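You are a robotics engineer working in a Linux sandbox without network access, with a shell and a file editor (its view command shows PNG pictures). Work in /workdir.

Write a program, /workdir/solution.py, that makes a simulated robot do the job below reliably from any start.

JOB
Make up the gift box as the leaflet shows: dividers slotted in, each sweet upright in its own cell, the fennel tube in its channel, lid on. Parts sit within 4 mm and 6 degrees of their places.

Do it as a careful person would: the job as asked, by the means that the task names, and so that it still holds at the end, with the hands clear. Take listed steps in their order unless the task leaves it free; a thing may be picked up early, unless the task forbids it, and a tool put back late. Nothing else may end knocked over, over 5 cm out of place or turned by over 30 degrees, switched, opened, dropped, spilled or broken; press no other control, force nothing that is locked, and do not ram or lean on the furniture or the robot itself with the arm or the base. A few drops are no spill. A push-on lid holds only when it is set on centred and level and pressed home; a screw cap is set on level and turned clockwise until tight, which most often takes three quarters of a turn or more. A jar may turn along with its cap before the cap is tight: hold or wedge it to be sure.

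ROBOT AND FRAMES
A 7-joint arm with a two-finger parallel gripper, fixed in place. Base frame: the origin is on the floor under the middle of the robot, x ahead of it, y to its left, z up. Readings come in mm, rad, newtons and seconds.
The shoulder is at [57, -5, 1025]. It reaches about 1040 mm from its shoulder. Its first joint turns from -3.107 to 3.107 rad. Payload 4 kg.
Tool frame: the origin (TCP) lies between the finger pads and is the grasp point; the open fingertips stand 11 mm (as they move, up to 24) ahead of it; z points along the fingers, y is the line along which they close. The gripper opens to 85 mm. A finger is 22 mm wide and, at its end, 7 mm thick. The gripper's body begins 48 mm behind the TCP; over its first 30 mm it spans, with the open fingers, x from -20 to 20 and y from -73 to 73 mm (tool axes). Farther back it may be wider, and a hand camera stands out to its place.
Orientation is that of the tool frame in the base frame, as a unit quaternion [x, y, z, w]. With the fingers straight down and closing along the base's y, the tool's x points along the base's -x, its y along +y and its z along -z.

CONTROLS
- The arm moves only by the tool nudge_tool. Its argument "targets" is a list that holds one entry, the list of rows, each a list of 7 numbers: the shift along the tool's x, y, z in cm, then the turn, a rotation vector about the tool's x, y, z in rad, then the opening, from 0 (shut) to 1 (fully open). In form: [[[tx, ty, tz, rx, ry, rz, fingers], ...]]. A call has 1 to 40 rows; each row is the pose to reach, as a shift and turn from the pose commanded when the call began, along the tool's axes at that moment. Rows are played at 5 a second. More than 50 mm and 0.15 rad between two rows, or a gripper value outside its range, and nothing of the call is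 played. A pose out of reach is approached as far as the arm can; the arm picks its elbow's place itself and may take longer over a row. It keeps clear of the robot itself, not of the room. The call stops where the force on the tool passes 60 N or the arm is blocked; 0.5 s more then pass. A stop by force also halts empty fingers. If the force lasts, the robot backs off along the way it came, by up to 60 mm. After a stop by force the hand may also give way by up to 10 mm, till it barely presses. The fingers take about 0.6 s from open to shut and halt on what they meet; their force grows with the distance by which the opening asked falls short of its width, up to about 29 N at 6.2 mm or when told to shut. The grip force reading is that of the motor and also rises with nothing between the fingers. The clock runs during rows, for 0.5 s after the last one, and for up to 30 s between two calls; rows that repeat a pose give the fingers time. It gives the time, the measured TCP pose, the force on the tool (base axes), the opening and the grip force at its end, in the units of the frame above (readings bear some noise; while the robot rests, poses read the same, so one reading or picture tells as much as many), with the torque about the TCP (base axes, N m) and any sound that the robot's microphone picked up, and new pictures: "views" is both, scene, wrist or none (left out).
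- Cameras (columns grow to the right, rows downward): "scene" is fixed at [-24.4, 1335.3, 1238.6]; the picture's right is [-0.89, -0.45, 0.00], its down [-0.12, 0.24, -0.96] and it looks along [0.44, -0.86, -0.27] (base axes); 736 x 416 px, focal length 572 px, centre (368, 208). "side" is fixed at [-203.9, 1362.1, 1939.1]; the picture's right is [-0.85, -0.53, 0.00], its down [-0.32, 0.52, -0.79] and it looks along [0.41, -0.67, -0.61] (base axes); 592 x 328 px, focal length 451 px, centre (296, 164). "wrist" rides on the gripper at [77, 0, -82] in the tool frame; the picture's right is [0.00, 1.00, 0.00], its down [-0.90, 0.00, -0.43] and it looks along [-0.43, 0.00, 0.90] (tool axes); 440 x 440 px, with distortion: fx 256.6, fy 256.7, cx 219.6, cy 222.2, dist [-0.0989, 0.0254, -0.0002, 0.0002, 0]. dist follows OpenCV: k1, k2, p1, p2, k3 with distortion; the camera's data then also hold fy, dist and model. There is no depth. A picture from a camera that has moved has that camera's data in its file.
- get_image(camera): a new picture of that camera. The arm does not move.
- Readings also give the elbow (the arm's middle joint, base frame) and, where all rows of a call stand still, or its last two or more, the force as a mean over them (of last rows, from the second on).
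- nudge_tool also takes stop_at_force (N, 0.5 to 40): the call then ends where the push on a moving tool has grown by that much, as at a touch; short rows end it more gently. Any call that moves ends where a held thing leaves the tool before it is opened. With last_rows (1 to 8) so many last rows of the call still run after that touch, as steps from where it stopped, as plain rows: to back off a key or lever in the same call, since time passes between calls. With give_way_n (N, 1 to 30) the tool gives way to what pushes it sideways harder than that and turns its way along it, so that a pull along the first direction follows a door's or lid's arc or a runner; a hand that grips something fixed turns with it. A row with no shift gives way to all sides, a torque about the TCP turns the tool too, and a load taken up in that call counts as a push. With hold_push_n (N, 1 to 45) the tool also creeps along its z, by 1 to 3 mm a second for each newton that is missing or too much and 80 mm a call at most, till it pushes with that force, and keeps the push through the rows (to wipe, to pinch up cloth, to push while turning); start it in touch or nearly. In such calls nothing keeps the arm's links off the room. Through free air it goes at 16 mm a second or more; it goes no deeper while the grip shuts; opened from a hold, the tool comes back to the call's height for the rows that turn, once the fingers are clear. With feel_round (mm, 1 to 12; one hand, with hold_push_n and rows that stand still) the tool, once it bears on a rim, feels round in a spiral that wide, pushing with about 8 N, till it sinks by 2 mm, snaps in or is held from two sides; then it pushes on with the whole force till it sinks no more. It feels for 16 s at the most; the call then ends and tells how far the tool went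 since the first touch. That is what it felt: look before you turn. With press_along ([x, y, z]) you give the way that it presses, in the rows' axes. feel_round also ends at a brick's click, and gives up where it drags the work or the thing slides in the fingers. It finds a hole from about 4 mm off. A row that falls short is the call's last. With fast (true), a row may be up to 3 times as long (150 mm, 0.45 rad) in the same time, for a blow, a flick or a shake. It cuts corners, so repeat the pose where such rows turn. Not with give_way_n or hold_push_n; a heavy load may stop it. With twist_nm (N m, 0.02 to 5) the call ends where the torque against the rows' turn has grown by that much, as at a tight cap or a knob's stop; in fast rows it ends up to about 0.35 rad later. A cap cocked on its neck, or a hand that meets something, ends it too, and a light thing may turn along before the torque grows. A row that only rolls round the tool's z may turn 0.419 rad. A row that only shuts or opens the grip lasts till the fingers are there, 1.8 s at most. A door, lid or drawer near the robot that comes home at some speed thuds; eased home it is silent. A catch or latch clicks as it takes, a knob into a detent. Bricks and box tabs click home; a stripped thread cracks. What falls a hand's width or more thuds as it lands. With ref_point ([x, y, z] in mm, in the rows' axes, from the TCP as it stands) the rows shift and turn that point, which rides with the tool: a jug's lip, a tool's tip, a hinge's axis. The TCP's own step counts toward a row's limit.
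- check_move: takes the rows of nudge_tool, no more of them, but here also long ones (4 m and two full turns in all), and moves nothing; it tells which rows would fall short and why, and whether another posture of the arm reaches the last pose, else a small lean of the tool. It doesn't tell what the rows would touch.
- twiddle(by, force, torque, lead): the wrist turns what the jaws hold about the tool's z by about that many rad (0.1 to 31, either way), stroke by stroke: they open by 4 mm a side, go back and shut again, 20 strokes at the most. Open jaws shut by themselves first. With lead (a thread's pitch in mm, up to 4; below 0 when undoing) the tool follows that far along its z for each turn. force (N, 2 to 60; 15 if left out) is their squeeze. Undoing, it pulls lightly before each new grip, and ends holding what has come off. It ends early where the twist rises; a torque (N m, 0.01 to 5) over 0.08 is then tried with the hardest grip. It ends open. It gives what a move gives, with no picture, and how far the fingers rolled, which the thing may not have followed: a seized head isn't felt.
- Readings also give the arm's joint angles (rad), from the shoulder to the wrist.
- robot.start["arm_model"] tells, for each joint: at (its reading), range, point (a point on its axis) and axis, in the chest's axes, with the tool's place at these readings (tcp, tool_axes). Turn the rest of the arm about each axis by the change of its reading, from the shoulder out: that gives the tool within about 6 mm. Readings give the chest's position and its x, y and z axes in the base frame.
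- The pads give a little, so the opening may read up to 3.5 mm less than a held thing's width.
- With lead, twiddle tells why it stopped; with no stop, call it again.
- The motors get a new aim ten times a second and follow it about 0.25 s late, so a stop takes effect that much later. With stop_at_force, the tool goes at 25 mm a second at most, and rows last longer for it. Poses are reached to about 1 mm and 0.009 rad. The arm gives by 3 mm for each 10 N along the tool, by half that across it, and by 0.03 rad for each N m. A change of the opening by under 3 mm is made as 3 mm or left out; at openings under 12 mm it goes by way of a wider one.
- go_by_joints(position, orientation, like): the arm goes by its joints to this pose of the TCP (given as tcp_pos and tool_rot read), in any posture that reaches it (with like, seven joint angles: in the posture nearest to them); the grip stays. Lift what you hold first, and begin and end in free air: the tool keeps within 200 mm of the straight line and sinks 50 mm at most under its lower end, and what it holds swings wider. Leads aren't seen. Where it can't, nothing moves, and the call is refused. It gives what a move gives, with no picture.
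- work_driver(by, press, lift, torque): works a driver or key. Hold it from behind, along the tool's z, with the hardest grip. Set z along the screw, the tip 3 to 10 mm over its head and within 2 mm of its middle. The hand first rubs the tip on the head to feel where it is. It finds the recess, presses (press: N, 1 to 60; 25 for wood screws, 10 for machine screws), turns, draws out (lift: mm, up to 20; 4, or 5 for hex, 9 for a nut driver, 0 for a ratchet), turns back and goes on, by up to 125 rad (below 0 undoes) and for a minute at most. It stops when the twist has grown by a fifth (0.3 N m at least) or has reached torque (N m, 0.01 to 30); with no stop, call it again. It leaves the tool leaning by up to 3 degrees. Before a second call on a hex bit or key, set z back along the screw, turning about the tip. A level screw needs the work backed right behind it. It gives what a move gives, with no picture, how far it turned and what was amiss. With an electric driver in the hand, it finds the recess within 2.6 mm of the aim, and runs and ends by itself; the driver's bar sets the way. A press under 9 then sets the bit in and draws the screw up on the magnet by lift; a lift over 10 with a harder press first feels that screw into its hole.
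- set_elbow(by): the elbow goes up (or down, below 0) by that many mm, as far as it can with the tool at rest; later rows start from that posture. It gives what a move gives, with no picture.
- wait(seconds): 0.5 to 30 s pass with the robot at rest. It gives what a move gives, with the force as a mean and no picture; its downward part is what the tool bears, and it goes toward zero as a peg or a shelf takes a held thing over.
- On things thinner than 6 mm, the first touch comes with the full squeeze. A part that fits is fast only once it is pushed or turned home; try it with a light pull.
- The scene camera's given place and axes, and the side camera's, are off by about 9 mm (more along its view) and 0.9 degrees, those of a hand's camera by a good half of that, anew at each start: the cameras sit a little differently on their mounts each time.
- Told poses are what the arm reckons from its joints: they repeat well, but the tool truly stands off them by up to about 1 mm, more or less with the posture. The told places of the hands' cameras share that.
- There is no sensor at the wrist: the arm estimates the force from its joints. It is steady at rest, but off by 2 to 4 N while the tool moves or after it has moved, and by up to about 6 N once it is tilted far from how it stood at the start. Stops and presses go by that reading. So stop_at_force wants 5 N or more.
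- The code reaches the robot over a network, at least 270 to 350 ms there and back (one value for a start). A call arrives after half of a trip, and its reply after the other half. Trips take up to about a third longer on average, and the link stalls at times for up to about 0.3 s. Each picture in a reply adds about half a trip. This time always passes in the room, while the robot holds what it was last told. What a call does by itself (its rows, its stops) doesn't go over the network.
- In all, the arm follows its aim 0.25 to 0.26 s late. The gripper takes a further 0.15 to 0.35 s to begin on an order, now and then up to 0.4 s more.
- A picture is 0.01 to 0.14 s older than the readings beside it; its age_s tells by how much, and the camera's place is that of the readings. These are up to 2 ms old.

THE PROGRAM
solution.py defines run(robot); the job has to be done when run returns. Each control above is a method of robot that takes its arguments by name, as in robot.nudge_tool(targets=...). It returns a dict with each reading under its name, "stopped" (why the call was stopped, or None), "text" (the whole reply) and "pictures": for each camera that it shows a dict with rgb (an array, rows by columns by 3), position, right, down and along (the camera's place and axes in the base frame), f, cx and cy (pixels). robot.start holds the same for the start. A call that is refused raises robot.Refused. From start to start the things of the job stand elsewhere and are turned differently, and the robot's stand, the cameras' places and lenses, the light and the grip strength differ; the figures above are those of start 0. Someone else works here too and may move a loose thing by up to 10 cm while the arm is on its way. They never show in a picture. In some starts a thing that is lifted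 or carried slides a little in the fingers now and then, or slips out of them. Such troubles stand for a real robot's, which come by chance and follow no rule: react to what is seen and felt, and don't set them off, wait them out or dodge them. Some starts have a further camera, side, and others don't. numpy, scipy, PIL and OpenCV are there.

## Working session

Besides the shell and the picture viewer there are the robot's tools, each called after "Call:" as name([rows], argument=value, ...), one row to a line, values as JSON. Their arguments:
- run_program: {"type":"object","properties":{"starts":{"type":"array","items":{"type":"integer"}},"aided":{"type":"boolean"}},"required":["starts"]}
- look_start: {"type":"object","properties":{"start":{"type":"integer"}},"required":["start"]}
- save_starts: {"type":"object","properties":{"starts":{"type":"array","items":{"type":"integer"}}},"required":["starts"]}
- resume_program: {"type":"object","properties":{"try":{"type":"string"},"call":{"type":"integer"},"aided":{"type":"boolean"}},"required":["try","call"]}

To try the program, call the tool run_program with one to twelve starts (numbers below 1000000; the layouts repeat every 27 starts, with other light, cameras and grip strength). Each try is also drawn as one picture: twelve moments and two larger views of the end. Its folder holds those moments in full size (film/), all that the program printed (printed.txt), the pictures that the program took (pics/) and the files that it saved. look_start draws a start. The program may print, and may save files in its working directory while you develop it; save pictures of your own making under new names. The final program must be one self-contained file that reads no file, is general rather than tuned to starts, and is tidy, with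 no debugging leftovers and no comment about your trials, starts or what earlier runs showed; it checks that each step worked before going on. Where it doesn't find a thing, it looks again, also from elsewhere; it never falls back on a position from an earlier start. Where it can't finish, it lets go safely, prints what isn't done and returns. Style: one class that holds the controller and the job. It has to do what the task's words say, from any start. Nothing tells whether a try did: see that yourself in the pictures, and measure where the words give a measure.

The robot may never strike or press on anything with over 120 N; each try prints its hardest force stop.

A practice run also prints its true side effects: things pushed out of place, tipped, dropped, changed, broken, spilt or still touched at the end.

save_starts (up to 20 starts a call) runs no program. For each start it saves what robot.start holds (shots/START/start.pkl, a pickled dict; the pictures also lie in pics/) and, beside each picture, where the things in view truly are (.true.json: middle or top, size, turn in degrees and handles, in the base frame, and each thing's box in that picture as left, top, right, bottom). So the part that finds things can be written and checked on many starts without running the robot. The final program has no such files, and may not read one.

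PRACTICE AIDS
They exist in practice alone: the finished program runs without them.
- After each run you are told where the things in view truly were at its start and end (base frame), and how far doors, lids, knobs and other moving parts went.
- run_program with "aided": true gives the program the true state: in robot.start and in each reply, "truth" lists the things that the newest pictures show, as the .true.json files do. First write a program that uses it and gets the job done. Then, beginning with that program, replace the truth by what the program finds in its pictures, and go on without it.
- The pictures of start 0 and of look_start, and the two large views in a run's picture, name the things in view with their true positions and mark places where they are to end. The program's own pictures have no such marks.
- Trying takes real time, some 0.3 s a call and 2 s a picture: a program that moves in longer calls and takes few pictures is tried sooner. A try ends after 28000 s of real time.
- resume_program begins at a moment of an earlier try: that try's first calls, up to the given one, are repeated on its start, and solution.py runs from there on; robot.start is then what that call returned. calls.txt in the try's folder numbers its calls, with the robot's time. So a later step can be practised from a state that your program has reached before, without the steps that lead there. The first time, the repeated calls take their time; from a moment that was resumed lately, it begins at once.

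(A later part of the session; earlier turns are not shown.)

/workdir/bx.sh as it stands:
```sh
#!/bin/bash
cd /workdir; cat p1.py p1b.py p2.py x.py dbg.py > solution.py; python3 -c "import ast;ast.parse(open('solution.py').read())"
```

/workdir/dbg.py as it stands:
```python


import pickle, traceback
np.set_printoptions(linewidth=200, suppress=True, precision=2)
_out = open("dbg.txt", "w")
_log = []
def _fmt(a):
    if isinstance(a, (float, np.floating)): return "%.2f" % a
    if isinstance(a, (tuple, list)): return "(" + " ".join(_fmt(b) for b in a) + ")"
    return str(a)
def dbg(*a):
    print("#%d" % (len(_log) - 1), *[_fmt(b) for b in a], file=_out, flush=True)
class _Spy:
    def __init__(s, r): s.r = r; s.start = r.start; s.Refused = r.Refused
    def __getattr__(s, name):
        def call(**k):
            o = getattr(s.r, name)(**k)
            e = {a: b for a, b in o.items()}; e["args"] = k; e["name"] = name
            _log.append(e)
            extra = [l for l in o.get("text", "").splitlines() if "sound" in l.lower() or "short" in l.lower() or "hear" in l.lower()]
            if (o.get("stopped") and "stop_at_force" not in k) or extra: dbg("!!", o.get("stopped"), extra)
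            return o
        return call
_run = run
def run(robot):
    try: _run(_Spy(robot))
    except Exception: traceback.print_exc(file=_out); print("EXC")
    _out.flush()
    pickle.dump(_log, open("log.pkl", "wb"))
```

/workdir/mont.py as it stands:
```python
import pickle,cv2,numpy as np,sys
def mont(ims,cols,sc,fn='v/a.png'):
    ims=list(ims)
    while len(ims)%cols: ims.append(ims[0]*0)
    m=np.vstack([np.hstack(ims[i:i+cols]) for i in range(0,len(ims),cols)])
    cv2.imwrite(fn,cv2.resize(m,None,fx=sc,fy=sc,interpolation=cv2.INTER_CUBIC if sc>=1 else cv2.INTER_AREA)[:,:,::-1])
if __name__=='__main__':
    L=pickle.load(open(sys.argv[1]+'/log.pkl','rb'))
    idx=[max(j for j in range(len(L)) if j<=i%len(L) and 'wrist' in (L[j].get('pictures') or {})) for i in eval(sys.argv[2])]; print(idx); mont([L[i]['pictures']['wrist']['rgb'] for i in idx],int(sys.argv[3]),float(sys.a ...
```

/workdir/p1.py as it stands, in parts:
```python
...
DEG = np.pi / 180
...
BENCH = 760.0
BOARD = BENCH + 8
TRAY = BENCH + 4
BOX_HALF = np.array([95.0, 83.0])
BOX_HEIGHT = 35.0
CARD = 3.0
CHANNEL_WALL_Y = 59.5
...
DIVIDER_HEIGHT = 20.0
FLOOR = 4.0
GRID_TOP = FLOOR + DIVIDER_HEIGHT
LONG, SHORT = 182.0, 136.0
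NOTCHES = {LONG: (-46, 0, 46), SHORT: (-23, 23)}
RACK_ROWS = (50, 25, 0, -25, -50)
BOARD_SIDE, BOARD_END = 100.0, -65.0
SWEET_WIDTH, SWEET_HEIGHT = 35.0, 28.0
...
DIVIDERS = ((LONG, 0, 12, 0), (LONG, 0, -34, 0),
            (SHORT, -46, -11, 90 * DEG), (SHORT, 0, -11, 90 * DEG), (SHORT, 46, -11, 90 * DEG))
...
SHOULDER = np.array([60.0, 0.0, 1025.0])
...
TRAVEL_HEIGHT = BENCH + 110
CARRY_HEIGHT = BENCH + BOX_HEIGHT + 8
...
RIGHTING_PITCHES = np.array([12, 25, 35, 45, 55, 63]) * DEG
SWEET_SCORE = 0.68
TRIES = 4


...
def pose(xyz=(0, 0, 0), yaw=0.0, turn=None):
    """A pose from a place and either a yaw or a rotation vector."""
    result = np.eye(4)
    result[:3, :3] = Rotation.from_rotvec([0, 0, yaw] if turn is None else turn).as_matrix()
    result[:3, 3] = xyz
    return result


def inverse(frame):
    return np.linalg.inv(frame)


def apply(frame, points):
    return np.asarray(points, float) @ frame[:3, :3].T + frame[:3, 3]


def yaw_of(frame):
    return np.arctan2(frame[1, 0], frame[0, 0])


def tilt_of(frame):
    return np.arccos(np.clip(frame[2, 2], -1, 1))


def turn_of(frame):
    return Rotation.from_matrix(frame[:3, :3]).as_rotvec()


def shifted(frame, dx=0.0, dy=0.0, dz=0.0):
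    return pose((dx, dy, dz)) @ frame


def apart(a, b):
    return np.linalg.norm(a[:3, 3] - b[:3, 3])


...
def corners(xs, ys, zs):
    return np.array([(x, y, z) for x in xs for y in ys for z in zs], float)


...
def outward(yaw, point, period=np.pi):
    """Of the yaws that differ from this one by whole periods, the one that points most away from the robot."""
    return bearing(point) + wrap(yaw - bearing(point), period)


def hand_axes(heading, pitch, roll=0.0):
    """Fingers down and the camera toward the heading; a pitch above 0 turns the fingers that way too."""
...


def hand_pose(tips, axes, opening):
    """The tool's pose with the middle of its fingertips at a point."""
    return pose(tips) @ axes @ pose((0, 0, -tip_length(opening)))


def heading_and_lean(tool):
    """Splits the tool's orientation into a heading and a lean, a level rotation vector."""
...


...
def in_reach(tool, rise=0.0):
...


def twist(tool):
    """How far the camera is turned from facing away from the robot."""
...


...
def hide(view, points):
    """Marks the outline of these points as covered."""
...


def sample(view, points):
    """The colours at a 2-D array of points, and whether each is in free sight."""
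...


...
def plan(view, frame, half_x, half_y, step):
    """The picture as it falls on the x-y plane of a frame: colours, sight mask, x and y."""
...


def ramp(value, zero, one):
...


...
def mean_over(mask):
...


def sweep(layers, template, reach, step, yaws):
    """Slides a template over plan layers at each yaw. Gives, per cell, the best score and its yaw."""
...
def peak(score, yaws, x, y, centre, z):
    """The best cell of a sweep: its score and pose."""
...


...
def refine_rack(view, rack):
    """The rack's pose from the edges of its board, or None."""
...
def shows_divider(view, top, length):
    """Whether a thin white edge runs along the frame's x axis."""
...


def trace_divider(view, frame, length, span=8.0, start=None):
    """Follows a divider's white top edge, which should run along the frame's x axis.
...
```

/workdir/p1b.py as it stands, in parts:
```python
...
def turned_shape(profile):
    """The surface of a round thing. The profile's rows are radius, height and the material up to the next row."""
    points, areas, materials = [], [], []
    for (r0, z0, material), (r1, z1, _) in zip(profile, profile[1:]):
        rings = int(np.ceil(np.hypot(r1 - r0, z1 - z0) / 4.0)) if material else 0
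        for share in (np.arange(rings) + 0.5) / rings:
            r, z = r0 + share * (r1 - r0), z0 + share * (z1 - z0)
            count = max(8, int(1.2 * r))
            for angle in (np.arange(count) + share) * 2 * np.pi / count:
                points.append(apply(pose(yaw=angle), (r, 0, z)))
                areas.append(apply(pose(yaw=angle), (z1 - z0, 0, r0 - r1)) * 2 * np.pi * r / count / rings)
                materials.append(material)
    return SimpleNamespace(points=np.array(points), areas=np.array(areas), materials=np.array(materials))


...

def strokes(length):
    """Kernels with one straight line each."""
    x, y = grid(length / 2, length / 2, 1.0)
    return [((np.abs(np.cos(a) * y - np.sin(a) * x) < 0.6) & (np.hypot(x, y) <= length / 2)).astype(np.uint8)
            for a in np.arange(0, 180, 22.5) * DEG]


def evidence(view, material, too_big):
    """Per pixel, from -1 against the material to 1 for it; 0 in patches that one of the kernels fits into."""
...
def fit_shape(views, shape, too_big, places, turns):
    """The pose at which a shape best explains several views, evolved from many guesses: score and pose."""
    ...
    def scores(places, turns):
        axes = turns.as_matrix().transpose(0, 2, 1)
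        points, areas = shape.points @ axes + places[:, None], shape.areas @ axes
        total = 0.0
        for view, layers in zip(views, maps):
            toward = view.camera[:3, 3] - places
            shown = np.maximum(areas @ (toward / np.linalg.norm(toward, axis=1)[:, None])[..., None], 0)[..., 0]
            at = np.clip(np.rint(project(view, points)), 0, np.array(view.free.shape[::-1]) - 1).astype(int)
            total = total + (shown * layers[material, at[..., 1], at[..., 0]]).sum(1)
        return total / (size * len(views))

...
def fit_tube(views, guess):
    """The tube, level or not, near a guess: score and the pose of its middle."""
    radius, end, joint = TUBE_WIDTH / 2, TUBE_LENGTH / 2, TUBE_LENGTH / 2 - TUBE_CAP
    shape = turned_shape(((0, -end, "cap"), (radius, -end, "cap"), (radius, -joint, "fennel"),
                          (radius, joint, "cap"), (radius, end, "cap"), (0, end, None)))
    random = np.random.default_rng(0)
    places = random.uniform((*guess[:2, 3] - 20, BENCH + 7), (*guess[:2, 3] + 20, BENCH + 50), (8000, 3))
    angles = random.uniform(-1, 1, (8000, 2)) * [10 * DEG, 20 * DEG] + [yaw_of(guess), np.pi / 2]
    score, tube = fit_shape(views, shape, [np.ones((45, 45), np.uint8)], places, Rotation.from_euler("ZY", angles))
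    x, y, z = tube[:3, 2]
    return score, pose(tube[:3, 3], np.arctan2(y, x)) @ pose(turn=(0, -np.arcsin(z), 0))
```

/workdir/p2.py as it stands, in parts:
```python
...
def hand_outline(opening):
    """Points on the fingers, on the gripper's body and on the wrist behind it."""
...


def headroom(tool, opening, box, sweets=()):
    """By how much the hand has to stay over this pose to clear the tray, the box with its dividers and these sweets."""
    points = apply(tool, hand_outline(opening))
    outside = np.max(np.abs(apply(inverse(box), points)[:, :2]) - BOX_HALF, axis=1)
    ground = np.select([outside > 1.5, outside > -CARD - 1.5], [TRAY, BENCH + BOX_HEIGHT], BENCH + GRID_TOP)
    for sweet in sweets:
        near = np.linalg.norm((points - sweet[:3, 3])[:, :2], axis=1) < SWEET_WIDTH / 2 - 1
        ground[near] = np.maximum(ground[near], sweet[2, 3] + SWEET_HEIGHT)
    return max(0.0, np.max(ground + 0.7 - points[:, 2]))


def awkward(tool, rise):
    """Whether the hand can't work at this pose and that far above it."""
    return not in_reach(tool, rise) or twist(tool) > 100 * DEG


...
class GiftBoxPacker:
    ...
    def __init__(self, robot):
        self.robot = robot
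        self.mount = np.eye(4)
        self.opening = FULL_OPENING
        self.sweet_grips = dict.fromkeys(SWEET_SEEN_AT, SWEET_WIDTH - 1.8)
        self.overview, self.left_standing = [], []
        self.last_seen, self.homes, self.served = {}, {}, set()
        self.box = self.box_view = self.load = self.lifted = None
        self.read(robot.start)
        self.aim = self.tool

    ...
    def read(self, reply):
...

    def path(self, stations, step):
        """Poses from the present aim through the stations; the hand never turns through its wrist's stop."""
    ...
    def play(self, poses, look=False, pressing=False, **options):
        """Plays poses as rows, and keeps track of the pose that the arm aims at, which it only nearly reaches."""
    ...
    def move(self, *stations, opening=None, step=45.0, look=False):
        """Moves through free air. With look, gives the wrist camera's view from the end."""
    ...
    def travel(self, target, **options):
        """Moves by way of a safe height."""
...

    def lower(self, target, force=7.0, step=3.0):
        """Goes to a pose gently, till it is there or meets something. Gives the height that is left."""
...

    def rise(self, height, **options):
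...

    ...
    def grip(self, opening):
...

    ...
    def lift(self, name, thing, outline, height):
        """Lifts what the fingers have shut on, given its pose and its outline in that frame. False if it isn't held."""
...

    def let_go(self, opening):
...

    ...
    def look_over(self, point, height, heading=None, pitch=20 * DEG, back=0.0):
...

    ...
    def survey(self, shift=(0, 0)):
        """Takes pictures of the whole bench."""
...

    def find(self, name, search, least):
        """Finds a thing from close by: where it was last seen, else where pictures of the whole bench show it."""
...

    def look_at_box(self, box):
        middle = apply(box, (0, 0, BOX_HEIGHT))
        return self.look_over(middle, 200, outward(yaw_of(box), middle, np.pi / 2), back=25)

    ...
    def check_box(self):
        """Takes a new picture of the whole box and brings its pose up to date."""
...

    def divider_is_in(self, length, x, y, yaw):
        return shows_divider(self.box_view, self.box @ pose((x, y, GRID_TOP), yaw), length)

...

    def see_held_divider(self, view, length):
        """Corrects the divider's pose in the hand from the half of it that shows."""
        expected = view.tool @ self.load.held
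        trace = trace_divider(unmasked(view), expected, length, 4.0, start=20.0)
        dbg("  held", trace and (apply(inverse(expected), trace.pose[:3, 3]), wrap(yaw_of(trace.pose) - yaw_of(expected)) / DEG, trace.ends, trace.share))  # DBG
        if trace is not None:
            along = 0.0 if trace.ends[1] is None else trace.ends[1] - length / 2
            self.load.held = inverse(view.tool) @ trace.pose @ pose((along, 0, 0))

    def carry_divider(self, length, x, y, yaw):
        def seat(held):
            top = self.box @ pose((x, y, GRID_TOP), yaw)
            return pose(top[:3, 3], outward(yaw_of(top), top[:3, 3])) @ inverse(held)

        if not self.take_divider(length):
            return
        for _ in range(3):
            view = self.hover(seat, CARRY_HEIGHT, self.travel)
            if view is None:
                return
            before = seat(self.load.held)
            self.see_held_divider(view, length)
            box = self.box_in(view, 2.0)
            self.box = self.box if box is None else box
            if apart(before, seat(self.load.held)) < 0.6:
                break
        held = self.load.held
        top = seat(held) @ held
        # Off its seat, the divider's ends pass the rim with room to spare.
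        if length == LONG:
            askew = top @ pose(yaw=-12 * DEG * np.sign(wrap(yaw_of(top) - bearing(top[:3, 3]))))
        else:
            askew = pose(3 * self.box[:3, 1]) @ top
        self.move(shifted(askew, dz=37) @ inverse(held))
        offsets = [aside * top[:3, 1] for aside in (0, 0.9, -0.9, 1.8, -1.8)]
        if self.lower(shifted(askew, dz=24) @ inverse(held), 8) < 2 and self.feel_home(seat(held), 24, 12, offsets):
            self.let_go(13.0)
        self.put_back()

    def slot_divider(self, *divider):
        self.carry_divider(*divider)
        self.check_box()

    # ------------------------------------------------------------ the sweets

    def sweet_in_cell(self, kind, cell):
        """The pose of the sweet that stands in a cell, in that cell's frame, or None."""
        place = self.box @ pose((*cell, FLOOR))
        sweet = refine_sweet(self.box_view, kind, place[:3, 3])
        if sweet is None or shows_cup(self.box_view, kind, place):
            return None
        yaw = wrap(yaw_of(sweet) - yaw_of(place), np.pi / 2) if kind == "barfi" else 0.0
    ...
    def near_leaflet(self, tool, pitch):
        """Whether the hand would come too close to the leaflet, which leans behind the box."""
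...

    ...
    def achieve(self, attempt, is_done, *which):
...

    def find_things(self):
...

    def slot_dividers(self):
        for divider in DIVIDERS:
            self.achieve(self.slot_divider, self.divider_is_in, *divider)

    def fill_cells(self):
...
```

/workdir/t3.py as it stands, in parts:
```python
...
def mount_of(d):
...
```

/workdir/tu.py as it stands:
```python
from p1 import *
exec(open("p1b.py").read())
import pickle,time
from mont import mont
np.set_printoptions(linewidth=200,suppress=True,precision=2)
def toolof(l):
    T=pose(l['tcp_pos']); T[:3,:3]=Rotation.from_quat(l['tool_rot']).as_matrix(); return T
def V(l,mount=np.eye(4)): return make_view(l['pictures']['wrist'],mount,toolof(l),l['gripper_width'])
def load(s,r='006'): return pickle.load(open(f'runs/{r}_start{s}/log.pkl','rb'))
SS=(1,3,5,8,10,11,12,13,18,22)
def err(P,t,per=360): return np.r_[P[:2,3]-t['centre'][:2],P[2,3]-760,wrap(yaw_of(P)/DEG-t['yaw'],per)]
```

```bash
cd /workdir && python3 - <<'E'
s=open('p1b.py').read()
s=s.replace('''    return SimpleNamespace(points=np.array(points), areas=np.array(areas), materials=np.array(materials))
''','''    return SimpleNamespace(points=np.array(points), areas=np.array(areas), materials=np.array(materials), shade=0.0)
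''')
s=s.replace('''def strokes(length):''','''def divider_shape(length):
    """A divider about its middle, with x along it and z toward its top. Its steep faces may be in deep shade."""
    along = np.linspace(2 - length / 2, length / 2 - 2, 30)
    faces = corners(along, (-CARD / 2, CARD / 2), np.linspace(-9, 9, 7))
    edges = corners(along, (-CARD / 4, CARD / 4), (-DIVIDER_HEIGHT / 2, DIVIDER_HEIGHT / 2))
    areas = np.vstack([np.sign(faces) * [0, DIVIDER_HEIGHT / 7, 0], np.sign(edges) * [0, 0, CARD / 2]]) * length / 30
    return SimpleNamespace(points=np.vstack([faces, edges]), areas=areas, materials=["white"] * len(areas), shade=0.75)


def strokes(length):''')
s=s.replace('''        total = 0.0
        for view, layers in zip(views, maps):''','''        areas *= 1 - shape.shade * ramp(areas[..., 2:] / np.linalg.norm(shape.areas, axis=1)[:, None], 0.8, 0.1)
        total = 0.0
        for view, layers in zip(views, maps):''')
s=s.replace("[np.ones((45, 45), np.uint8)]","[BROAD_PATCH]")
s+='''

def search_fallen_divider(view, centre, radius, length):
    """A white strip of that length round a point: score and a level pose along it."""
    step, reach, z = 2.0, 112, BENCH + 20
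    layer = SimpleNamespace(**{**vars(view), "rgb": evidence(view, "white", [BROAD_PATCH])})
    white, _, x, y = plan(layer, pose((*centre[:2], z)), radius + reach, radius + reach, step)

    def template(u, v):
        u, v = np.abs(u) - length / 2, np.abs(v)
        return [mean_over((u < 0) & (v < 1.5)) + 0.4 * mean_over((u < 0) & (v < 10))
                - 0.5 * mean_over((u > 8) & (u < 20) & (v < 3)) - 0.5 * mean_over((u < 0) & (v > 22) & (v < 28))]

    score, yaws = sweep([cv2.dilate(white, np.ones((2, 2)))], template, reach, step, np.arange(0, 180, 2) * DEG)
    return peak(np.where(np.hypot(x, y) <= radius, score, -1), yaws, x, y, centre, z)


def notched(views, divider, length, side):
    """How clearly notches show as gaps in the divider's top edge (side 1) or its bottom edge (side -1)."""
    gaps = []
    for view in views:
        facing = np.sign(apply(inverse(divider), view.camera[:3, 3])[1])
        rows = [(0, side * DIVIDER_HEIGHT / 2)] if abs(divider[2, 2]) > 0.7 else [(facing * 1.5, side * 6)]
        for notch, (y, z) in product(NOTCHES[length], rows):
            colours, seen = sample(view, apply(divider, corners(notch + np.arange(-10, 10.1, 0.5), [y], [z]))[None])
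            if seen.all():
                blue = colours[0, :, 2] + 5
                gaps.append(1 - blue[10:-10].min() / min(np.median(blue[:10]), np.median(blue[-10:])))
    return np.mean(gaps) if gaps else 0.0


def fit_divider(views, guess, eye, length):
    """A divider that lies anyhow, from a guess that was seen from an eye: score and the pose of its middle."""
    random = np.random.default_rng(0)
    count = 6000
    ends = apply(guess, [(-length / 2, 0, 0), (length / 2, 0, 0)]) + random.normal(size=(count, 2, 3)) * [4, 4, 0]
    heights = random.uniform(BENCH, BENCH + 50, (count, 2, 1))
    ends = eye + (ends - eye) * (heights - eye[2]) / (guess[2, 3] - eye[2])
    x, y, z = (ends[:, 1] - ends[:, 0]).T
    angles = np.c_[np.arctan2(y, x), -np.arctan2(z, np.hypot(x, y)), random.uniform(-0.5, 0.5, count) * np.pi]
    score, divider = fit_shape(views, divider_shape(length), [BROAD_PATCH], ends.mean(1), Rotation.from_euler("ZYX", angles))
    divider = divider @ pose(turn=(np.pi * (divider[2, 2] < 0), 0, 0))
    top = notched(views, divider, length, 1)
    bottom = 0.12 if divider[2, 2] > 0.7 else notched(views, divider, length, -1)
    fit_divider.notches = (top, bottom)  # DBG
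    return score, divider @ pose(turn=(np.pi * ((top > bottom) != (length == LONG)), 0, 0))
'''
open('p1b.py','w').write(s)
s=open('p1.py').read()
s=s.replace("SWEET_SCORE = 0.68\n","SWEET_SCORE = 0.68\nBROAD_PATCH = np.ones((45, 45), np.uint8)\n")
open('p1.py','w').write(s)

s=open('p2.py').read()
a=s.index("def headroom("); b=s.index("def awkward(")
s=s[:a]+'''def box_blocks(box, inside):
    """The box as blocks, filled to a height. A block is the pose of the middle of its top and its half sizes."""
    (x, y), half = BOX_HALF - CARD / 2, CARD / 2
    return [(box @ pose((0, 0, inside)), BOX_HALF),
            *((box @ pose((side * x, 0, BOX_HEIGHT)), (half, BOX_HALF[1])) for side in (-1, 1)),
            *((box @ pose((0, side * y, BOX_HEIGHT)), (BOX_HALF[0], half)) for side in (-1, 1))]


def headroom(tool, opening, blocks, sweets=(), floor=TRAY):
    """By how much the hand has to stay over this pose to clear the floor, these blocks and these sweets."""
    points = apply(tool, hand_outline(opening))
    ground = np.full(len(points), floor)
    for top, half in blocks:
        over = np.all(np.abs((points - top[:3, 3]) @ top[:3, :2]) < np.add(half, 1.5), axis=1)
        ground[over] = np.maximum(ground[over], top[2, 3])
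    for sweet in sweets:
        near = np.linalg.norm((points - sweet[:3, 3])[:, :2], axis=1) < SWEET_WIDTH / 2 - 1
        ground[near] = np.maximum(ground[near], sweet[2, 3] + SWEET_HEIGHT)
    return max(0.0, np.max(ground + 0.7 - points[:, 2]))


def divider_outline(length):
    """Points round a divider, in the frame of the middle of its top edge."""
    return corners((-length / 2 - 2, length / 2 + 2), (-4, 4), (0, -DIVIDER_HEIGHT))


'''+s[b:]
import re
s=re.sub(r"headroom\((.*?), self\.box(, others)?\)",lambda m:"headroom(%s, self.box_blocks%s)"%(m[1],m[2] or ""),s)
s=s.replace('''    def look_at_box(self, box):''','''    @property
    def box_blocks(self):
        return box_blocks(self.box, GRID_TOP)

    def look_at_box(self, box):''')
s=s.replace("self.box = self.box_view = self.load = self.lifted = None","self.box = self.box_view = self.rack = self.load = self.lifted = None")
a=s.index("    def divider_is_in("); b=s.index("    def see_held_divider(")
s=s[:a]+'''    def find_rack(self):
        for _ in range(TRIES):
            self.rack = refine_rack(*self.find("rack of dividers", search_rack, 0.5))
            if self.rack is not None:
                return
            self.last_seen.pop("rack of dividers")
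            self.survey()
        raise RuntimeError("the edges of the rack's board could not be made out")

    def in_rack(self, number):
        """The pose of the middle of a divider's top edge while it is in the rack."""
        return self.rack @ pose((0, RACK_ROWS[number], DIVIDER_HEIGHT))

    def in_box(self, number):
        _, x, y, yaw = DIVIDERS[number]
        return self.box @ pose((x, y, GRID_TOP), yaw)

    def divider_is_in(self, number):
        return shows_divider(self.box_view, self.in_box(number), DIVIDERS[number][0])

    def take_divider(self, top, length):
        """Lifts a divider that should stand with the middle of its top edge at a pose, which is the load's frame."""
        heading = outward(yaw_of(top), top[:3, 3])
        top = pose(top[:3, 3], heading)
        trace = trace_divider(self.look_over(top[:3, 3], 160, heading, 15 * DEG, back=-12), top, length)
        dbg("  trace", trace and (trace.ends, trace.share, apply(inverse(top), trace.pose[:3, 3])))  # DBG
        if trace is None or None in trace.ends or abs(trace.ends[1] - trace.ends[0] - length) > 5:
            return False
        top = trace.pose @ pose((np.mean(trace.ends), 0, 0))
        grasp = hand_pose(apply(top, (1, 0, -9)), hand_axes(yaw_of(top), 15 * DEG), CARD)
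        grasp = shifted(grasp, dz=headroom(grasp, CARD, [], floor=BOARD + 0.5))
        self.move(shifted(grasp, dz=22), opening=13.0)
        if self.lower(grasp) > 2:
            return False
        self.grip(0.0)
        return self.lift("divider", top, divider_outline(length), BOARD + 65 - top[2, 3])

'''+s[b:]
s=s.replace('''    def carry_divider(self, length, x, y, yaw):
        def seat(held):
            top = self.box @ pose((x, y, GRID_TOP), yaw)
            return pose(top[:3, 3], outward(yaw_of(top), top[:3, 3])) @ inverse(held)

        if not self.take_divider(length):
            return
''','''    def carry_divider(self, number):
        def seat(held):
            top = self.in_box(number)
            return pose(top[:3, 3], outward(yaw_of(top), top[:3, 3])) @ inverse(held)

        length = DIVIDERS[number][0]
''')
a=s.index("    def slot_divider("); b=s.index("    # ------------------------------------------------------------ the sweets")
s=s[:a]+'''    def slot_divider(self, number):
        length = DIVIDERS[number][0]
        for _ in range(2 * TRIES):
            if self.take_divider(self.homes.get(number, self.in_rack(number)), length):
                self.carry_divider(number)
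                break
            self.rescue_divider(number)
        self.check_box()

    # ------------------------------------------------------------ a divider that has fallen

    def other_dividers(self, number):
        """Top and length of the dividers that are in the box already or still in the rack."""
        return [((self.in_box if other < number else self.in_rack)(other), DIVIDERS[other][0])
                for other in range(len(DIVIDERS)) if other != number]

    def see_fallen_divider(self, number):
        """The pose of the middle of a divider that lies anyhow, or None."""
        def without_others(view):
            view = SimpleNamespace(**{**vars(view), "free": view.free.copy()})
            for top, size in self.other_dividers(number):
                hide(view, apply(top, divider_outline(size) * [1, 0.7, 1]))
            return view

        def search(view, centre, radius):
            return search_fallen_divider(without_others(view), centre, radius, length)

        length = DIVIDERS[number][0]
        view, guess = self.find("divider", search, 0.2)
        heading = outward(yaw_of(guess), guess[:3, 3], np.pi / 2)
        across = pose(guess[:3, 3], outward(yaw_of(guess), guess[:3, 3]))
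        views = [self.look_over(apply(across, (0, aside, 0)), 215, heading, back=10) for aside in (-65, 0, 65)]
        score, divider = fit_divider([without_others(each) for each in views], guess, view.camera[:3, 3], length)
        dbg("  fallen divider", score, divider[:3, 3], Rotation.from_matrix(divider[:3, :3]).as_euler("ZYX") / DEG, fit_divider.notches)  # DBG
        return divider if score > 0.05 else None

    def board_edge(self):
        """A frame at the foot of the board's side that faces the robot, with y into the board."""
        sides = [self.rack @ pose((side * BOARD_SIDE, -5, BENCH - BOARD), side * np.pi / 2) for side in (-1, 1)]
        return min(sides, key=lambda edge: np.linalg.norm(edge[:3, 3] - SHOULDER))

    def edge_pose(self, held):
        """The tool's pose that sets a divider down at the board's edge.

        One that is held by its faces stands there, or falls flat if it is upside down.
        One that is held by its edges lies a little more than half over the edge, so that it tips.
        """
        if abs(held[1, 1]) < 0.5:
            place = pose((0, -2.5, BOARD - BENCH + 2), turn=(-np.pi / 2, 0, 0))
        elif held[2, 2] < 0:
            place = pose((0, -3, 10))
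        else:
            place = pose((0, -8, 10), turn=(215 * DEG, 0, 0))
        tools = (self.board_edge() @ place @ pose(yaw=half) @ inverse(held) for half in (0, np.pi))
        return min(tools, key=lambda tool: 10 * tool[2, 2] + twist(tool))

    def plan_divider_grasp(self, divider, length, blocks, failed):
        """The best grasp, by the faces or by the edges: the tool's pose, the opening and the pose in the hand."""
        choices = []
        for quarter, half in product(range(4), (0, np.pi)):
            frame = divider @ pose(turn=(quarter * np.pi / 2, 0, 0)) @ pose(yaw=half)
            if tilt_of(frame) > 65 * DEG:
                continue
            width, height, rolls = (DIVIDER_HEIGHT, -2.5, (-12, 0, 12)) if quarter % 2 else (CARD, 1, (-30, -15, 0, 15, 30))
            for along, pitch, roll in product(np.linspace(-1, 1, 11) * (length / 2 - 10), (0, 12, 24), rolls):
                opening = width + 8 + abs(roll) / 5
                square, tool = (frame @ hand_pose((along, 0, height), hand_axes(0, pitch * DEG, each * DEG), width)
                                for each in (0, roll))
                over = headroom(tool, opening, blocks, floor=BENCH)
                held = inverse(shifted(square, dz=over)) @ divider
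                goal, lean = self.edge_pose(held), heading_and_lean(tool)[1]
                unfit = not in_reach(tool, 50) or not in_reach(goal, 50) or self.near_leaflet(tool, -lean @ tool[:3, 1] * -1)
                cost = over * (2 if quarter % 2 else 1) + abs(along) / 20 + abs(roll) / 8 + 3 * np.linalg.norm(lean) ** 2
                cost += sum(np.exp(3 * (twist(each) - 140 * DEG)) for each in (tool, goal))
                cost += 4 * sum(apart(tool, other) < 20 for other in failed)
                choices.append((cost + 1000 * unfit, shifted(tool, dz=over), opening, held))
                if cost + 1000 * unfit <= min(choice[0] for choice in choices): best = (cost, unfit, quarter, along, pitch, roll, over, twist(tool) / DEG, twist(goal) / DEG)  # DBG
        dbg("  divider plan", best)  # DBG
        return min(choices, key=lambda choice: choice[0])[1:]

    def push_upright(self):
        """Pushes the foot of a divider that leans on the board's edge till it stands against it."""
        edge = self.board_edge()
        start, end, back = (hand_pose(apply(edge, (0, -11 - gap, 0)), hand_axes(yaw_of(edge) + np.pi / 2, 0), 0)
                            for gap in (20, CARD, 10))
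        self.move(shifted(start, dz=25), opening=0.0)
        self.lower(start, 5.0)
        self.play(self.path([end, end, back], 1.5), pressing=True)
        dbg("  pushed", self.reply["ft_force"], self.reply["stopped"])  # DBG
        self.rise(35)

    def rescue_divider(self, number):
        """Stands a divider that has fallen against the board's edge."""
        length, edge = DIVIDERS[number][0], self.board_edge()
        rack = refine_rack(self.look_over(apply(edge, (0, 40, 0)), 200, back=10), self.rack)
        dbg("RESCUE divider", number, None if rack is None else (inverse(self.rack) @ rack)[:3, 3])  # DBG
        self.rack = self.rack if rack is None else rack
        self.check_box()
        divider = self.see_fallen_divider(number)
        if divider is None:
            self.last_seen.pop("divider")
            self.survey()
            return
        blocks = [*box_blocks(self.box, FLOOR), (self.box @ pose((0, CHANNEL_WALL_Y, GRID_TOP)), (BOX_HALF[0], CARD / 2)),
                  (self.rack @ pose((0, 100, 0)), (BOARD_SIDE, 100 - BOARD_END)),
                  *((self.rack @ pose((side * 46, 0, 12)), (6, 57)) for side in (-1, 1)),
                  *((top, (size / 2, CARD / 2)) for top, size in self.other_dividers(number))]
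        grasp, opening, held = self.plan_divider_grasp(divider, length, blocks, self.missed)
        by_edges = opening > DIVIDER_HEIGHT
        self.travel(grasp @ pose((0, 0, -45)), opening=opening)
        self.lower(grasp, 5.0)
        self.grip(DIVIDER_HEIGHT - 2.5 if by_edges else 0.0)
        dbg("  gripped", self.width, self.reply["finger_force"])  # DBG
        if not self.lift("divider", self.tool @ held, divider_shape(length).points, BENCH + 85 - divider[2, 3]):
            self.missed.append(grasp)
            return
        goal = self.edge_pose(held)
        goal = shifted(goal, dz=headroom(goal, self.width + 4, blocks, floor=BENCH))
        self.move(shifted(goal, dz=75), step=25.0)
        if self.load:
            self.move(shifted(goal, dz=15), step=20.0)
            self.lower(goal, 5.0)
            self.let_go(self.width + 6)
            if by_edges:
                self.push_upright()
            self.homes[number] = self.board_edge() @ pose((0, -2, DIVIDER_HEIGHT))
            self.last_seen["divider"], self.missed = self.homes[number][:3, 3], []

'''+s[b:]
s=s.replace("self.overview, self.left_standing = [], []","self.overview, self.left_standing, self.missed = [], [], []")
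s=s.replace('''        for divider in DIVIDERS:
            self.achieve(self.slot_divider, self.divider_is_in, *divider)
''','''        self.find_rack()
        for number in range(len(DIVIDERS)):
            self.achieve(self.slot_divider, self.divider_is_in, number)
''')
s=s.replace("self.near_leaflet(tool, -lean @ tool[:3, 1] * -1)","self.near_leaflet(tool, lean @ tool[:3, 1])")
open('p2.py','w').write(s)
E
grep -n "headroom(" p2.py | cut -c1-150; cat x_sweets.py | head -40; python3 - <<'E'
import sys; sys.path.insert(0,'/workdir')
from p1 import *
t=hand_axes(0.7,0.2); print(heading_and_lean(t)[1]@t[:3,1])
E
```

```text
32:def headroom(tool, opening, blocks, sweets=(), floor=TRAY):
376:        grasp = shifted(grasp, dz=headroom(grasp, CARD, [], floor=BOARD + 0.5))
489:                over = headroom(tool, opening, blocks, floor=BENCH)
538:        goal = shifted(goal, dz=headroom(goal, self.width + 4, blocks, floor=BENCH))
574:            drop = headroom(tool, SWEET_WIDTH + 4, self.box_blocks)
721:                over = headroom(tool, width + play, self.box_blocks, others)
743:                over = headroom(tool, self.width + 8, self.box_blocks, others)
839:            return shifted(tool, dz=headroom(tool, TUBE_WIDTH + 5, self.box_blocks))
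863:            over = headroom(tool, TUBE_WIDTH + 6, self.box_blocks, others)

def drop_at(p, goal, step=25.0):
    """Carries toward the goal and beyond, opening so that the load leaves about there."""
    d = (goal - p.aim)[:3, 3]; d[2] = 0; d /= np.linalg.norm(d)
    start = pose(-3 * step * d) @ goal
    p.move(start, step=step)
    if not p.load: return
    poses = [pose(k * step * d) @ start for k in range(1, 5)]
    poses += poses[-1:] * 3
    rows = [[*(inverse(p.aim) @ e)[:3, 3] / 10, *turn_of(inverse(p.aim) @ e), (p.opening + (12 if k >= 1 else 0)) / 85] for k, e in enumerate(poses)]
    p.read(p.robot.nudge_tool(targets=[np.array(rows).tolist()], views="none"))
    p.load.last_at = (p.tool @ p.load.held)[:3, 3]
    p.aim = p.tool; p.load = None; p.opening += 12
    dbg("DROP", goal[:3, 3], p.tool[:3, 3], (p.reply["stopped"] or "")[:40])
    p.rise(25)

class Clumsy(GiftBoxPacker):
    dropped = set()
    def hover(self, place, bottom, go):
        if self.load and self.load.name in SWEET_SEEN_AT:
            goal = place(self.load.held); cell = apply(inverse(self.box), (goal @ self.load.held)[:3, 3])
            key = tuple(np.round(cell[:2] / 23).astype(int))
            if key not in self.dropped:
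                self.dropped.add(key)
                rng = np.random.default_rng(int(abs(goal[0, 3]) * 10))
                goal = shifted(goal, dz=self.aim[2, 3] - goal[2, 3])
                d = (self.aim - goal)[:3, 3]; d /= np.linalg.norm(d)
                inside = [k for k in range(0, 300, 2) if over_box(self.box, *((goal @ self.load.held)[:2, 3] + k * d[:2]))]
                drop_at(self, pose(d * rng.uniform(-30, max(inside) - 45)) @ goal)
                return None
        return super().hover(place, bottom, go)

def run(robot):
    p = Clumsy(robot)
    p.survey(); p.calibrate_camera(); p.check_box()
    dbg([p.divider_is_in(*d) for d in DIVIDERS])
    for kind, cell in p.cells_in_order() * 2:
        dbg("CELL", kind, cell)
        p.achieve(p.sweet_is_in, p.place_sweet, kind, cell)
0.19999999999999996
```

```bash
cd /workdir && cat > x.py <<'E'

DROPS = 2
class Clumsy(GiftBoxPacker):
    count = {}
    def carry_divider(self, number):
        n = self.count[number] = self.count.get(number, 0) + 1
        if n > DROPS: return super().carry_divider(number)
        top = self.in_box(number); rng = np.random.default_rng(int(abs(self.aim[0, 3]) * 100) + n)
        goal = shifted(pose(top[:3, 3], outward(yaw_of(top), top[:3, 3])) @ inverse(self.load.held), dz=CARRY_HEIGHT - BENCH - FLOOR)
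        start = shifted(self.in_rack(number), dz=45); start = pose(start[:3, 3], outward(yaw_of(start), start[:3, 3])) @ inverse(self.load.held)
        if n > 1: self.move(shifted(self.aim, dz=20), start, step=25.0)
        poses = self.path([shifted(e, dz=TRAVEL_HEIGHT - e[2, 3]) for e in (self.aim, goal)] + [goal], 25.0)
        k = int(rng.integers(0, len(poses)))
        poses = (poses + poses[-1:] * 3)[:k + 4]; poses += poses[-1:] * 3
        rows = [[*(inverse(self.aim) @ e)[:3, 3] / 10, *turn_of(inverse(self.aim) @ e), (14 if i >= k - 1 else 0) / 85] for i, e in enumerate(poses)]
        self.read(self.robot.nudge_tool(targets=[np.array(rows).tolist()], views="none"))
        self.last_seen["divider"] = (self.tool @ self.load.held)[:3, 3]
        self.aim = self.tool; self.load = None; self.opening = 14
        dbg("DROP", number, k, self.tool[:3, 3])
    def see_fallen_divider(self, number):
        d = super().see_fallen_divider(number)
        c = self.last_seen["divider"] if d is None else d[:3, 3]
        T = [t for t in self.reply.get("truth", []) if "divider" in t["name"] and min(np.linalg.norm(top[:3, 3] - [0, 0, 10] - t["centre"]) for top, _ in self.other_dividers(number)) > 5]
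        dbg("  truth", [(t["centre"], t["yaw"], t["tilt"]) for t in T])
        return d

def run(robot):
    p = Clumsy(robot)
    p.find_things()
    p.slot_dividers()
E
./bx.sh
```

```text
(no output)
```

Call:
run_program(starts=[19], aided=true)

```text
start 19: the program ran to its end; ended at 1167 s after 385 calls; force stops 0; side effects: none; picture: runs/026_start19/film.png
truly, at the start (base frame, mm): open gift box middle [630.0, 67.0, 777.0], turned 100.0 degrees; long divider middle [570.0, 320.0, 778.0], turned 0.0 degrees; long divider middle [570.0, 295.0, 778.0], turned 0.0 degrees; short divider middle [570.0, 270.0, 778.0], turned 0.0 degrees; short divider middle [570.0, 245.0, 778.0], turned 0.0 degrees; short divider middle [570.0, 220.0, 778.0], turned 0.0 degrees; gift box lid middle [608.0, 448.0, 786.0], turned -13.0 degrees; orange laddu middle [496.0, -132.0, 778.0], turned -82.0 degrees; orange laddu middle [505.0, -195.0, 778.0], turned -82.0 degrees; orange laddu middle [514.0, -259.0, 778.0], turned -82.0 degrees; pistachio barfi middle [548.0, -125.0, 778.0], turned -82.0 degrees; pistachio barfi middle [557.0, -188.0, 778.0], turned -82.0 degrees; pistachio barfi middle [566.0, -252.0, 778.0], turned -82.0 degrees; brown peda middle [599.0, -118.0, 778.0], turned -82.0 degrees; brown peda middle [608.0, -181.0, 778.0], turned -82.0 degrees; brown peda middle [617.0, -244.0, 778.0], turned -82.0 degrees
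truly, at the end (base frame, mm): open gift box middle [630.0, 67.0, 777.0], turned 100.0 degrees; long divider middle [457.0, 230.0, 761.0], turned 90.0 degrees; long divider middle [570.0, 295.0, 778.0], turned 0.0 degrees; short divider middle [570.0, 270.0, 778.0], turned 0.0 degrees; short divider middle [570.0, 245.0, 778.0], turned 0.0 degrees; short divider middle [570.0, 220.0, 778.0], turned 0.0 degrees; gift box lid middle [608.0, 448.0, 786.0], turned -13.0 degrees; orange laddu middle [496.0, -132.0, 778.0], turned -82.0 degrees; orange laddu middle [505.0, -195.0, 778.0], turned -82.0 degrees; orange laddu middle [514.0, -259.0, 778.0], turned -82.0 degrees; pistachio barfi middle [548.0, -125.0, 778.0], turned -82.0 degrees; pistachio barfi middle [557.0, -188.0, 778.0], turned -82.0 degrees; pistachio barfi middle [566.0, -252.0, 778.0], turned -82.0 degrees; brown peda middle [599.0, -118.0, 778.0], turned -82.0 degrees; brown peda middle [608.0, -181.0, 778.0], turned -82.0 degrees; brown peda middle [617.0, -244.0, 778.0], turned -82.0 degrees
EXC
```

```bash
cd /workdir && grep -vE "  box|  held" runs/026_start19/dbg.txt | cut -c1-150 | head -50
```

```text
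#3 find box 0.96 [631.   71.9] 99.00
#4 box [631.17  72.36 760.  ] 100.52 0.45 106
#9 calib 5 [ 6.42 -1.66 -1.01] [-0.63 -0.22  0.03] [631.27  66.62 760.  ] 100.51 0.18
#11 find rack of dividers 0.98 [570.31 269.89] 0.00
#12   trace ((-90.60 91.60) 1.00 [-0.  -0.3  0. ])
#14   lower -0.53 (-0.20 -1.70 0.90) 
#17 DROP 0 4 [593.8 184.7 869.9]
#19   trace ((None None) 0.12 [ 0.   -1.06  0.  ])
#20 RESCUE divider 0 [0.49 0.39 0.  ]
#22 find divider 0.79 [608.6  255.81] 0.00
#25   fallen divider 0.85 [614.74 253.05 780.71] [-5.88 -6.04 90.95] (0.01 0.02)
#25   truth (((580.00 257.00 789.00) -6.00 90))
#25   divider plan (2.48 False 3 48.60 0 0 0.00 28.26 52.74)
#27   lower -0.42 (0.10 -1.00 1.30) 
#28   gripped 19.90 17.20
#32   lower 0.26 (-0.50 0.00 2.10) 
#36   lower 0.16 (0.10 -0.90 1.20) 
#37   pushed (-0.20 -0.10 1.50) None
#40   trace ((-77.52 None) 0.84 [-0.   -0.63  0.  ])
#41 RESCUE divider 0 [-0.05  0.02  0.  ]
#43 find divider 0.91 [451.12 388.71] 90.00
#46   fallen divider 1.18 [446.   399.11 751.67] [ 86.52  -0.83 -89.99] (0.03 -0.02)
#46   truth (((469.00 230.00 770.00) 90.00 0))
#46   divider plan (23.57 False 1 0.00 0 0 11.58 40.58 122.62)
#48   lower 0.33 (-0.40 -0.10 1.80) 
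#49   gripped 17.50 0.00
#50 LOST divider [446.7 398.9 878.4] 17.50 17.50
#51   trace ((-77.47 None) 0.84 [-0.   -0.59  0.  ])
#52 RESCUE divider 0 [ 0.1  -0.04  0.  ]
#54 find divider 0.90 [442.76 393.25] 82.00
#57   fallen divider 1.18 [446.75 400.3  752.7 ] [ 84.91  -2.35 -89.33] (0.01 -0.03)
#57   truth (((469.00 230.00 770.00) 90.00 0))
#57   divider plan (26.23 False 1 -32.40 0 0 12.06 41.21 125.68)
#59   lower 0.16 (0.40 -0.80 2.00) 
#60   gripped 18.00 0.00
#61 LOST divider [443.9 367.  877.8] 18.00 17.50
#62   trace ((-77.52 None) 0.84 [-0.  -0.6  0. ])
#63 RESCUE divider 0 [ 0.01 -0.1   0.  ]
#65 find divider 0.91 [444.57 394.19] 82.00
#68   fallen divider 1.18 [448.2  405.95 736.88] [86.99 -1.5  89.47] (0.04 0.04)
#68   truth (((469.00 230.00 770.00) 90.00 0))
#68   divider plan (54.56 False 3 -16.20 0 0 26.86 41.83 58.95)
#70   lower -0.24 (0.50 -1.30 2.30) 
#71   gripped 17.50 0.10
#72 LOST divider [446.9 389.3 893.4] 17.50 17.50
#73   trace ((-77.62 None) 0.84 [-0.   -0.67  0.  ])
#74 RESCUE divider 0 [-0.2   0.02  0.  ]
#76 find divider 0.91 [444.11 394.07] 82.00
#79   fallen divider 1.18 [448.16 400.78 746.74] [ 84.82  -1.94 -88.73] (-0.01 -0.01)
#79   truth (((469.00 230.00 770.00) 90.00 0))
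```

```bash
cd /workdir && python3 mont.py runs/026_start19 "[22,23,24,25,40,43]" 3 1.0
```

```text
[22, 23, 24, 25, 40, 43]
```

View /workdir/v/a.png

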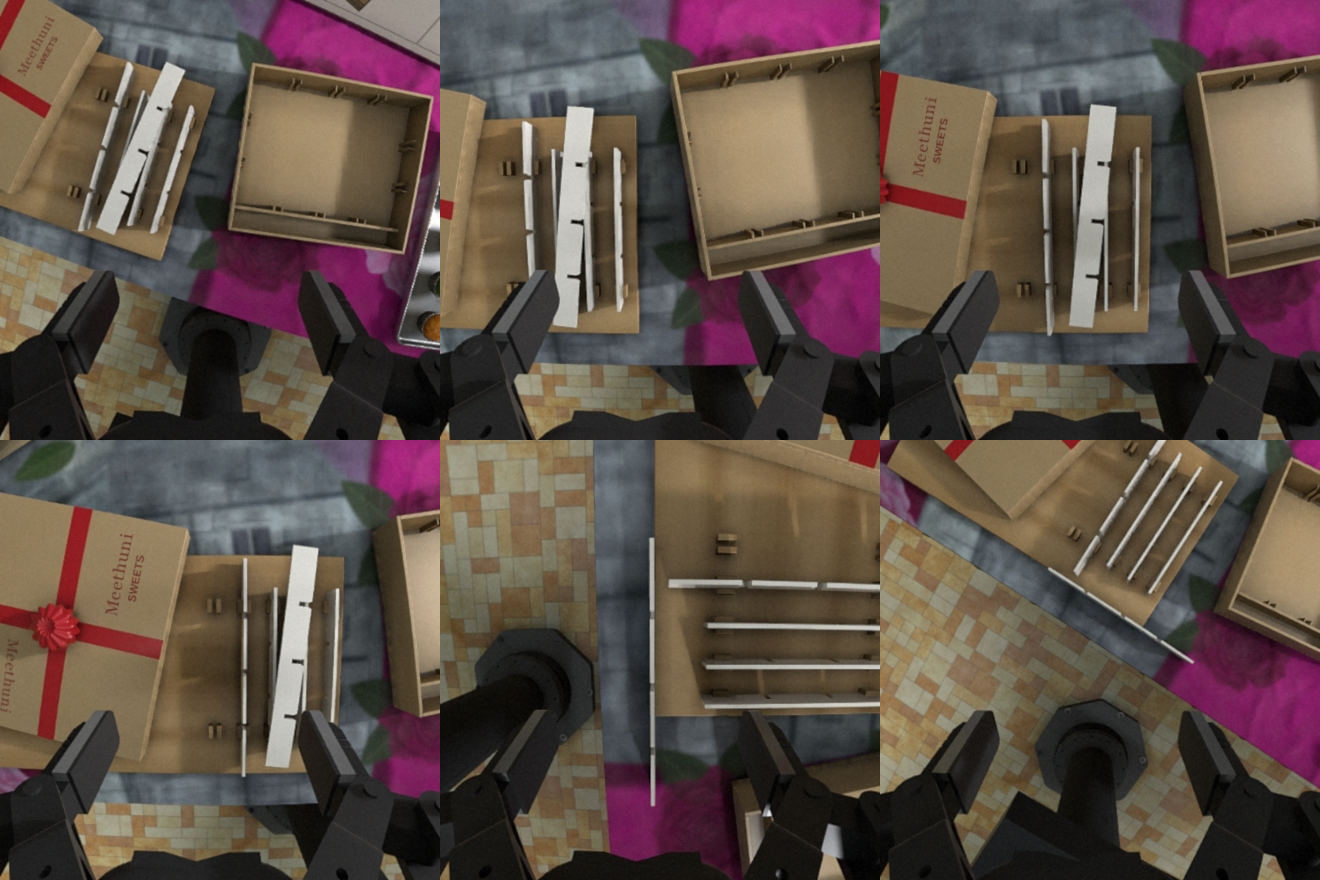

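```bash
cd /workdir && cat > t18.py <<'E'
from t3 import *
def white_of(view, top, length):
    colours, seen, _, _ = plan(view, top, length / 2 - 6, 0.6, 0.5)
    return np.median(colours[seen], axis=0)
ims=[]
for r,s,js in [('026',19,(24,43)),('025',24,(20,38)),('011',1,(35,36)),('025',21,(54,55)),('025',14,(24,25)),('022',15,(26,27))]:
    d=f'runs/{r}_start{s}'; L=load(s,r); M=mount_of(d); txt=open(d+'/dbg.txt').read()
    i=int(re.search(r'#(\d+) +trace',txt)[1]); v=V(L[i],M)
    t=min([e for e in L[i]['truth'] if e['name']=='long divider'],key=lambda e:np.linalg.norm(v.camera[:2,3]-e['centre'][:2]))
    tr=trace_divider(v,pose((*t['centre'][:2],788),t['yaw']*DEG),LONG); w=white_of(v,tr.pose,LONG); print(s,w)
    for j in js:
        j=max(k for k in range(j+1) if 'wrist' in (L[k].get('pictures') or {}))
        c=cv2.GaussianBlur(V(L[j],M).rgb,(0,0),0.8)/w
        like=ramp(1-c.min(2)/(c.max(2)+0.01),0.2,0.1)*ramp(c.min(2),0.35,0.6)
        ims.append((like[...,None]*[255,255,255]*0.8+np.clip(c*60,0,50)).astype(np.uint8)[:340])
mont(ims,4,0.8)
E
python3 t18.py
```

```text
19 [176.66 177.2  170.03]
24 [178.49 180.16 177.74]
1 [174.79 175.83 167.72]
21 [176.57 184.48 184.77]
14 [155.57 150.99 143.52]
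15 [175.73 167.13 153.7 ]
```

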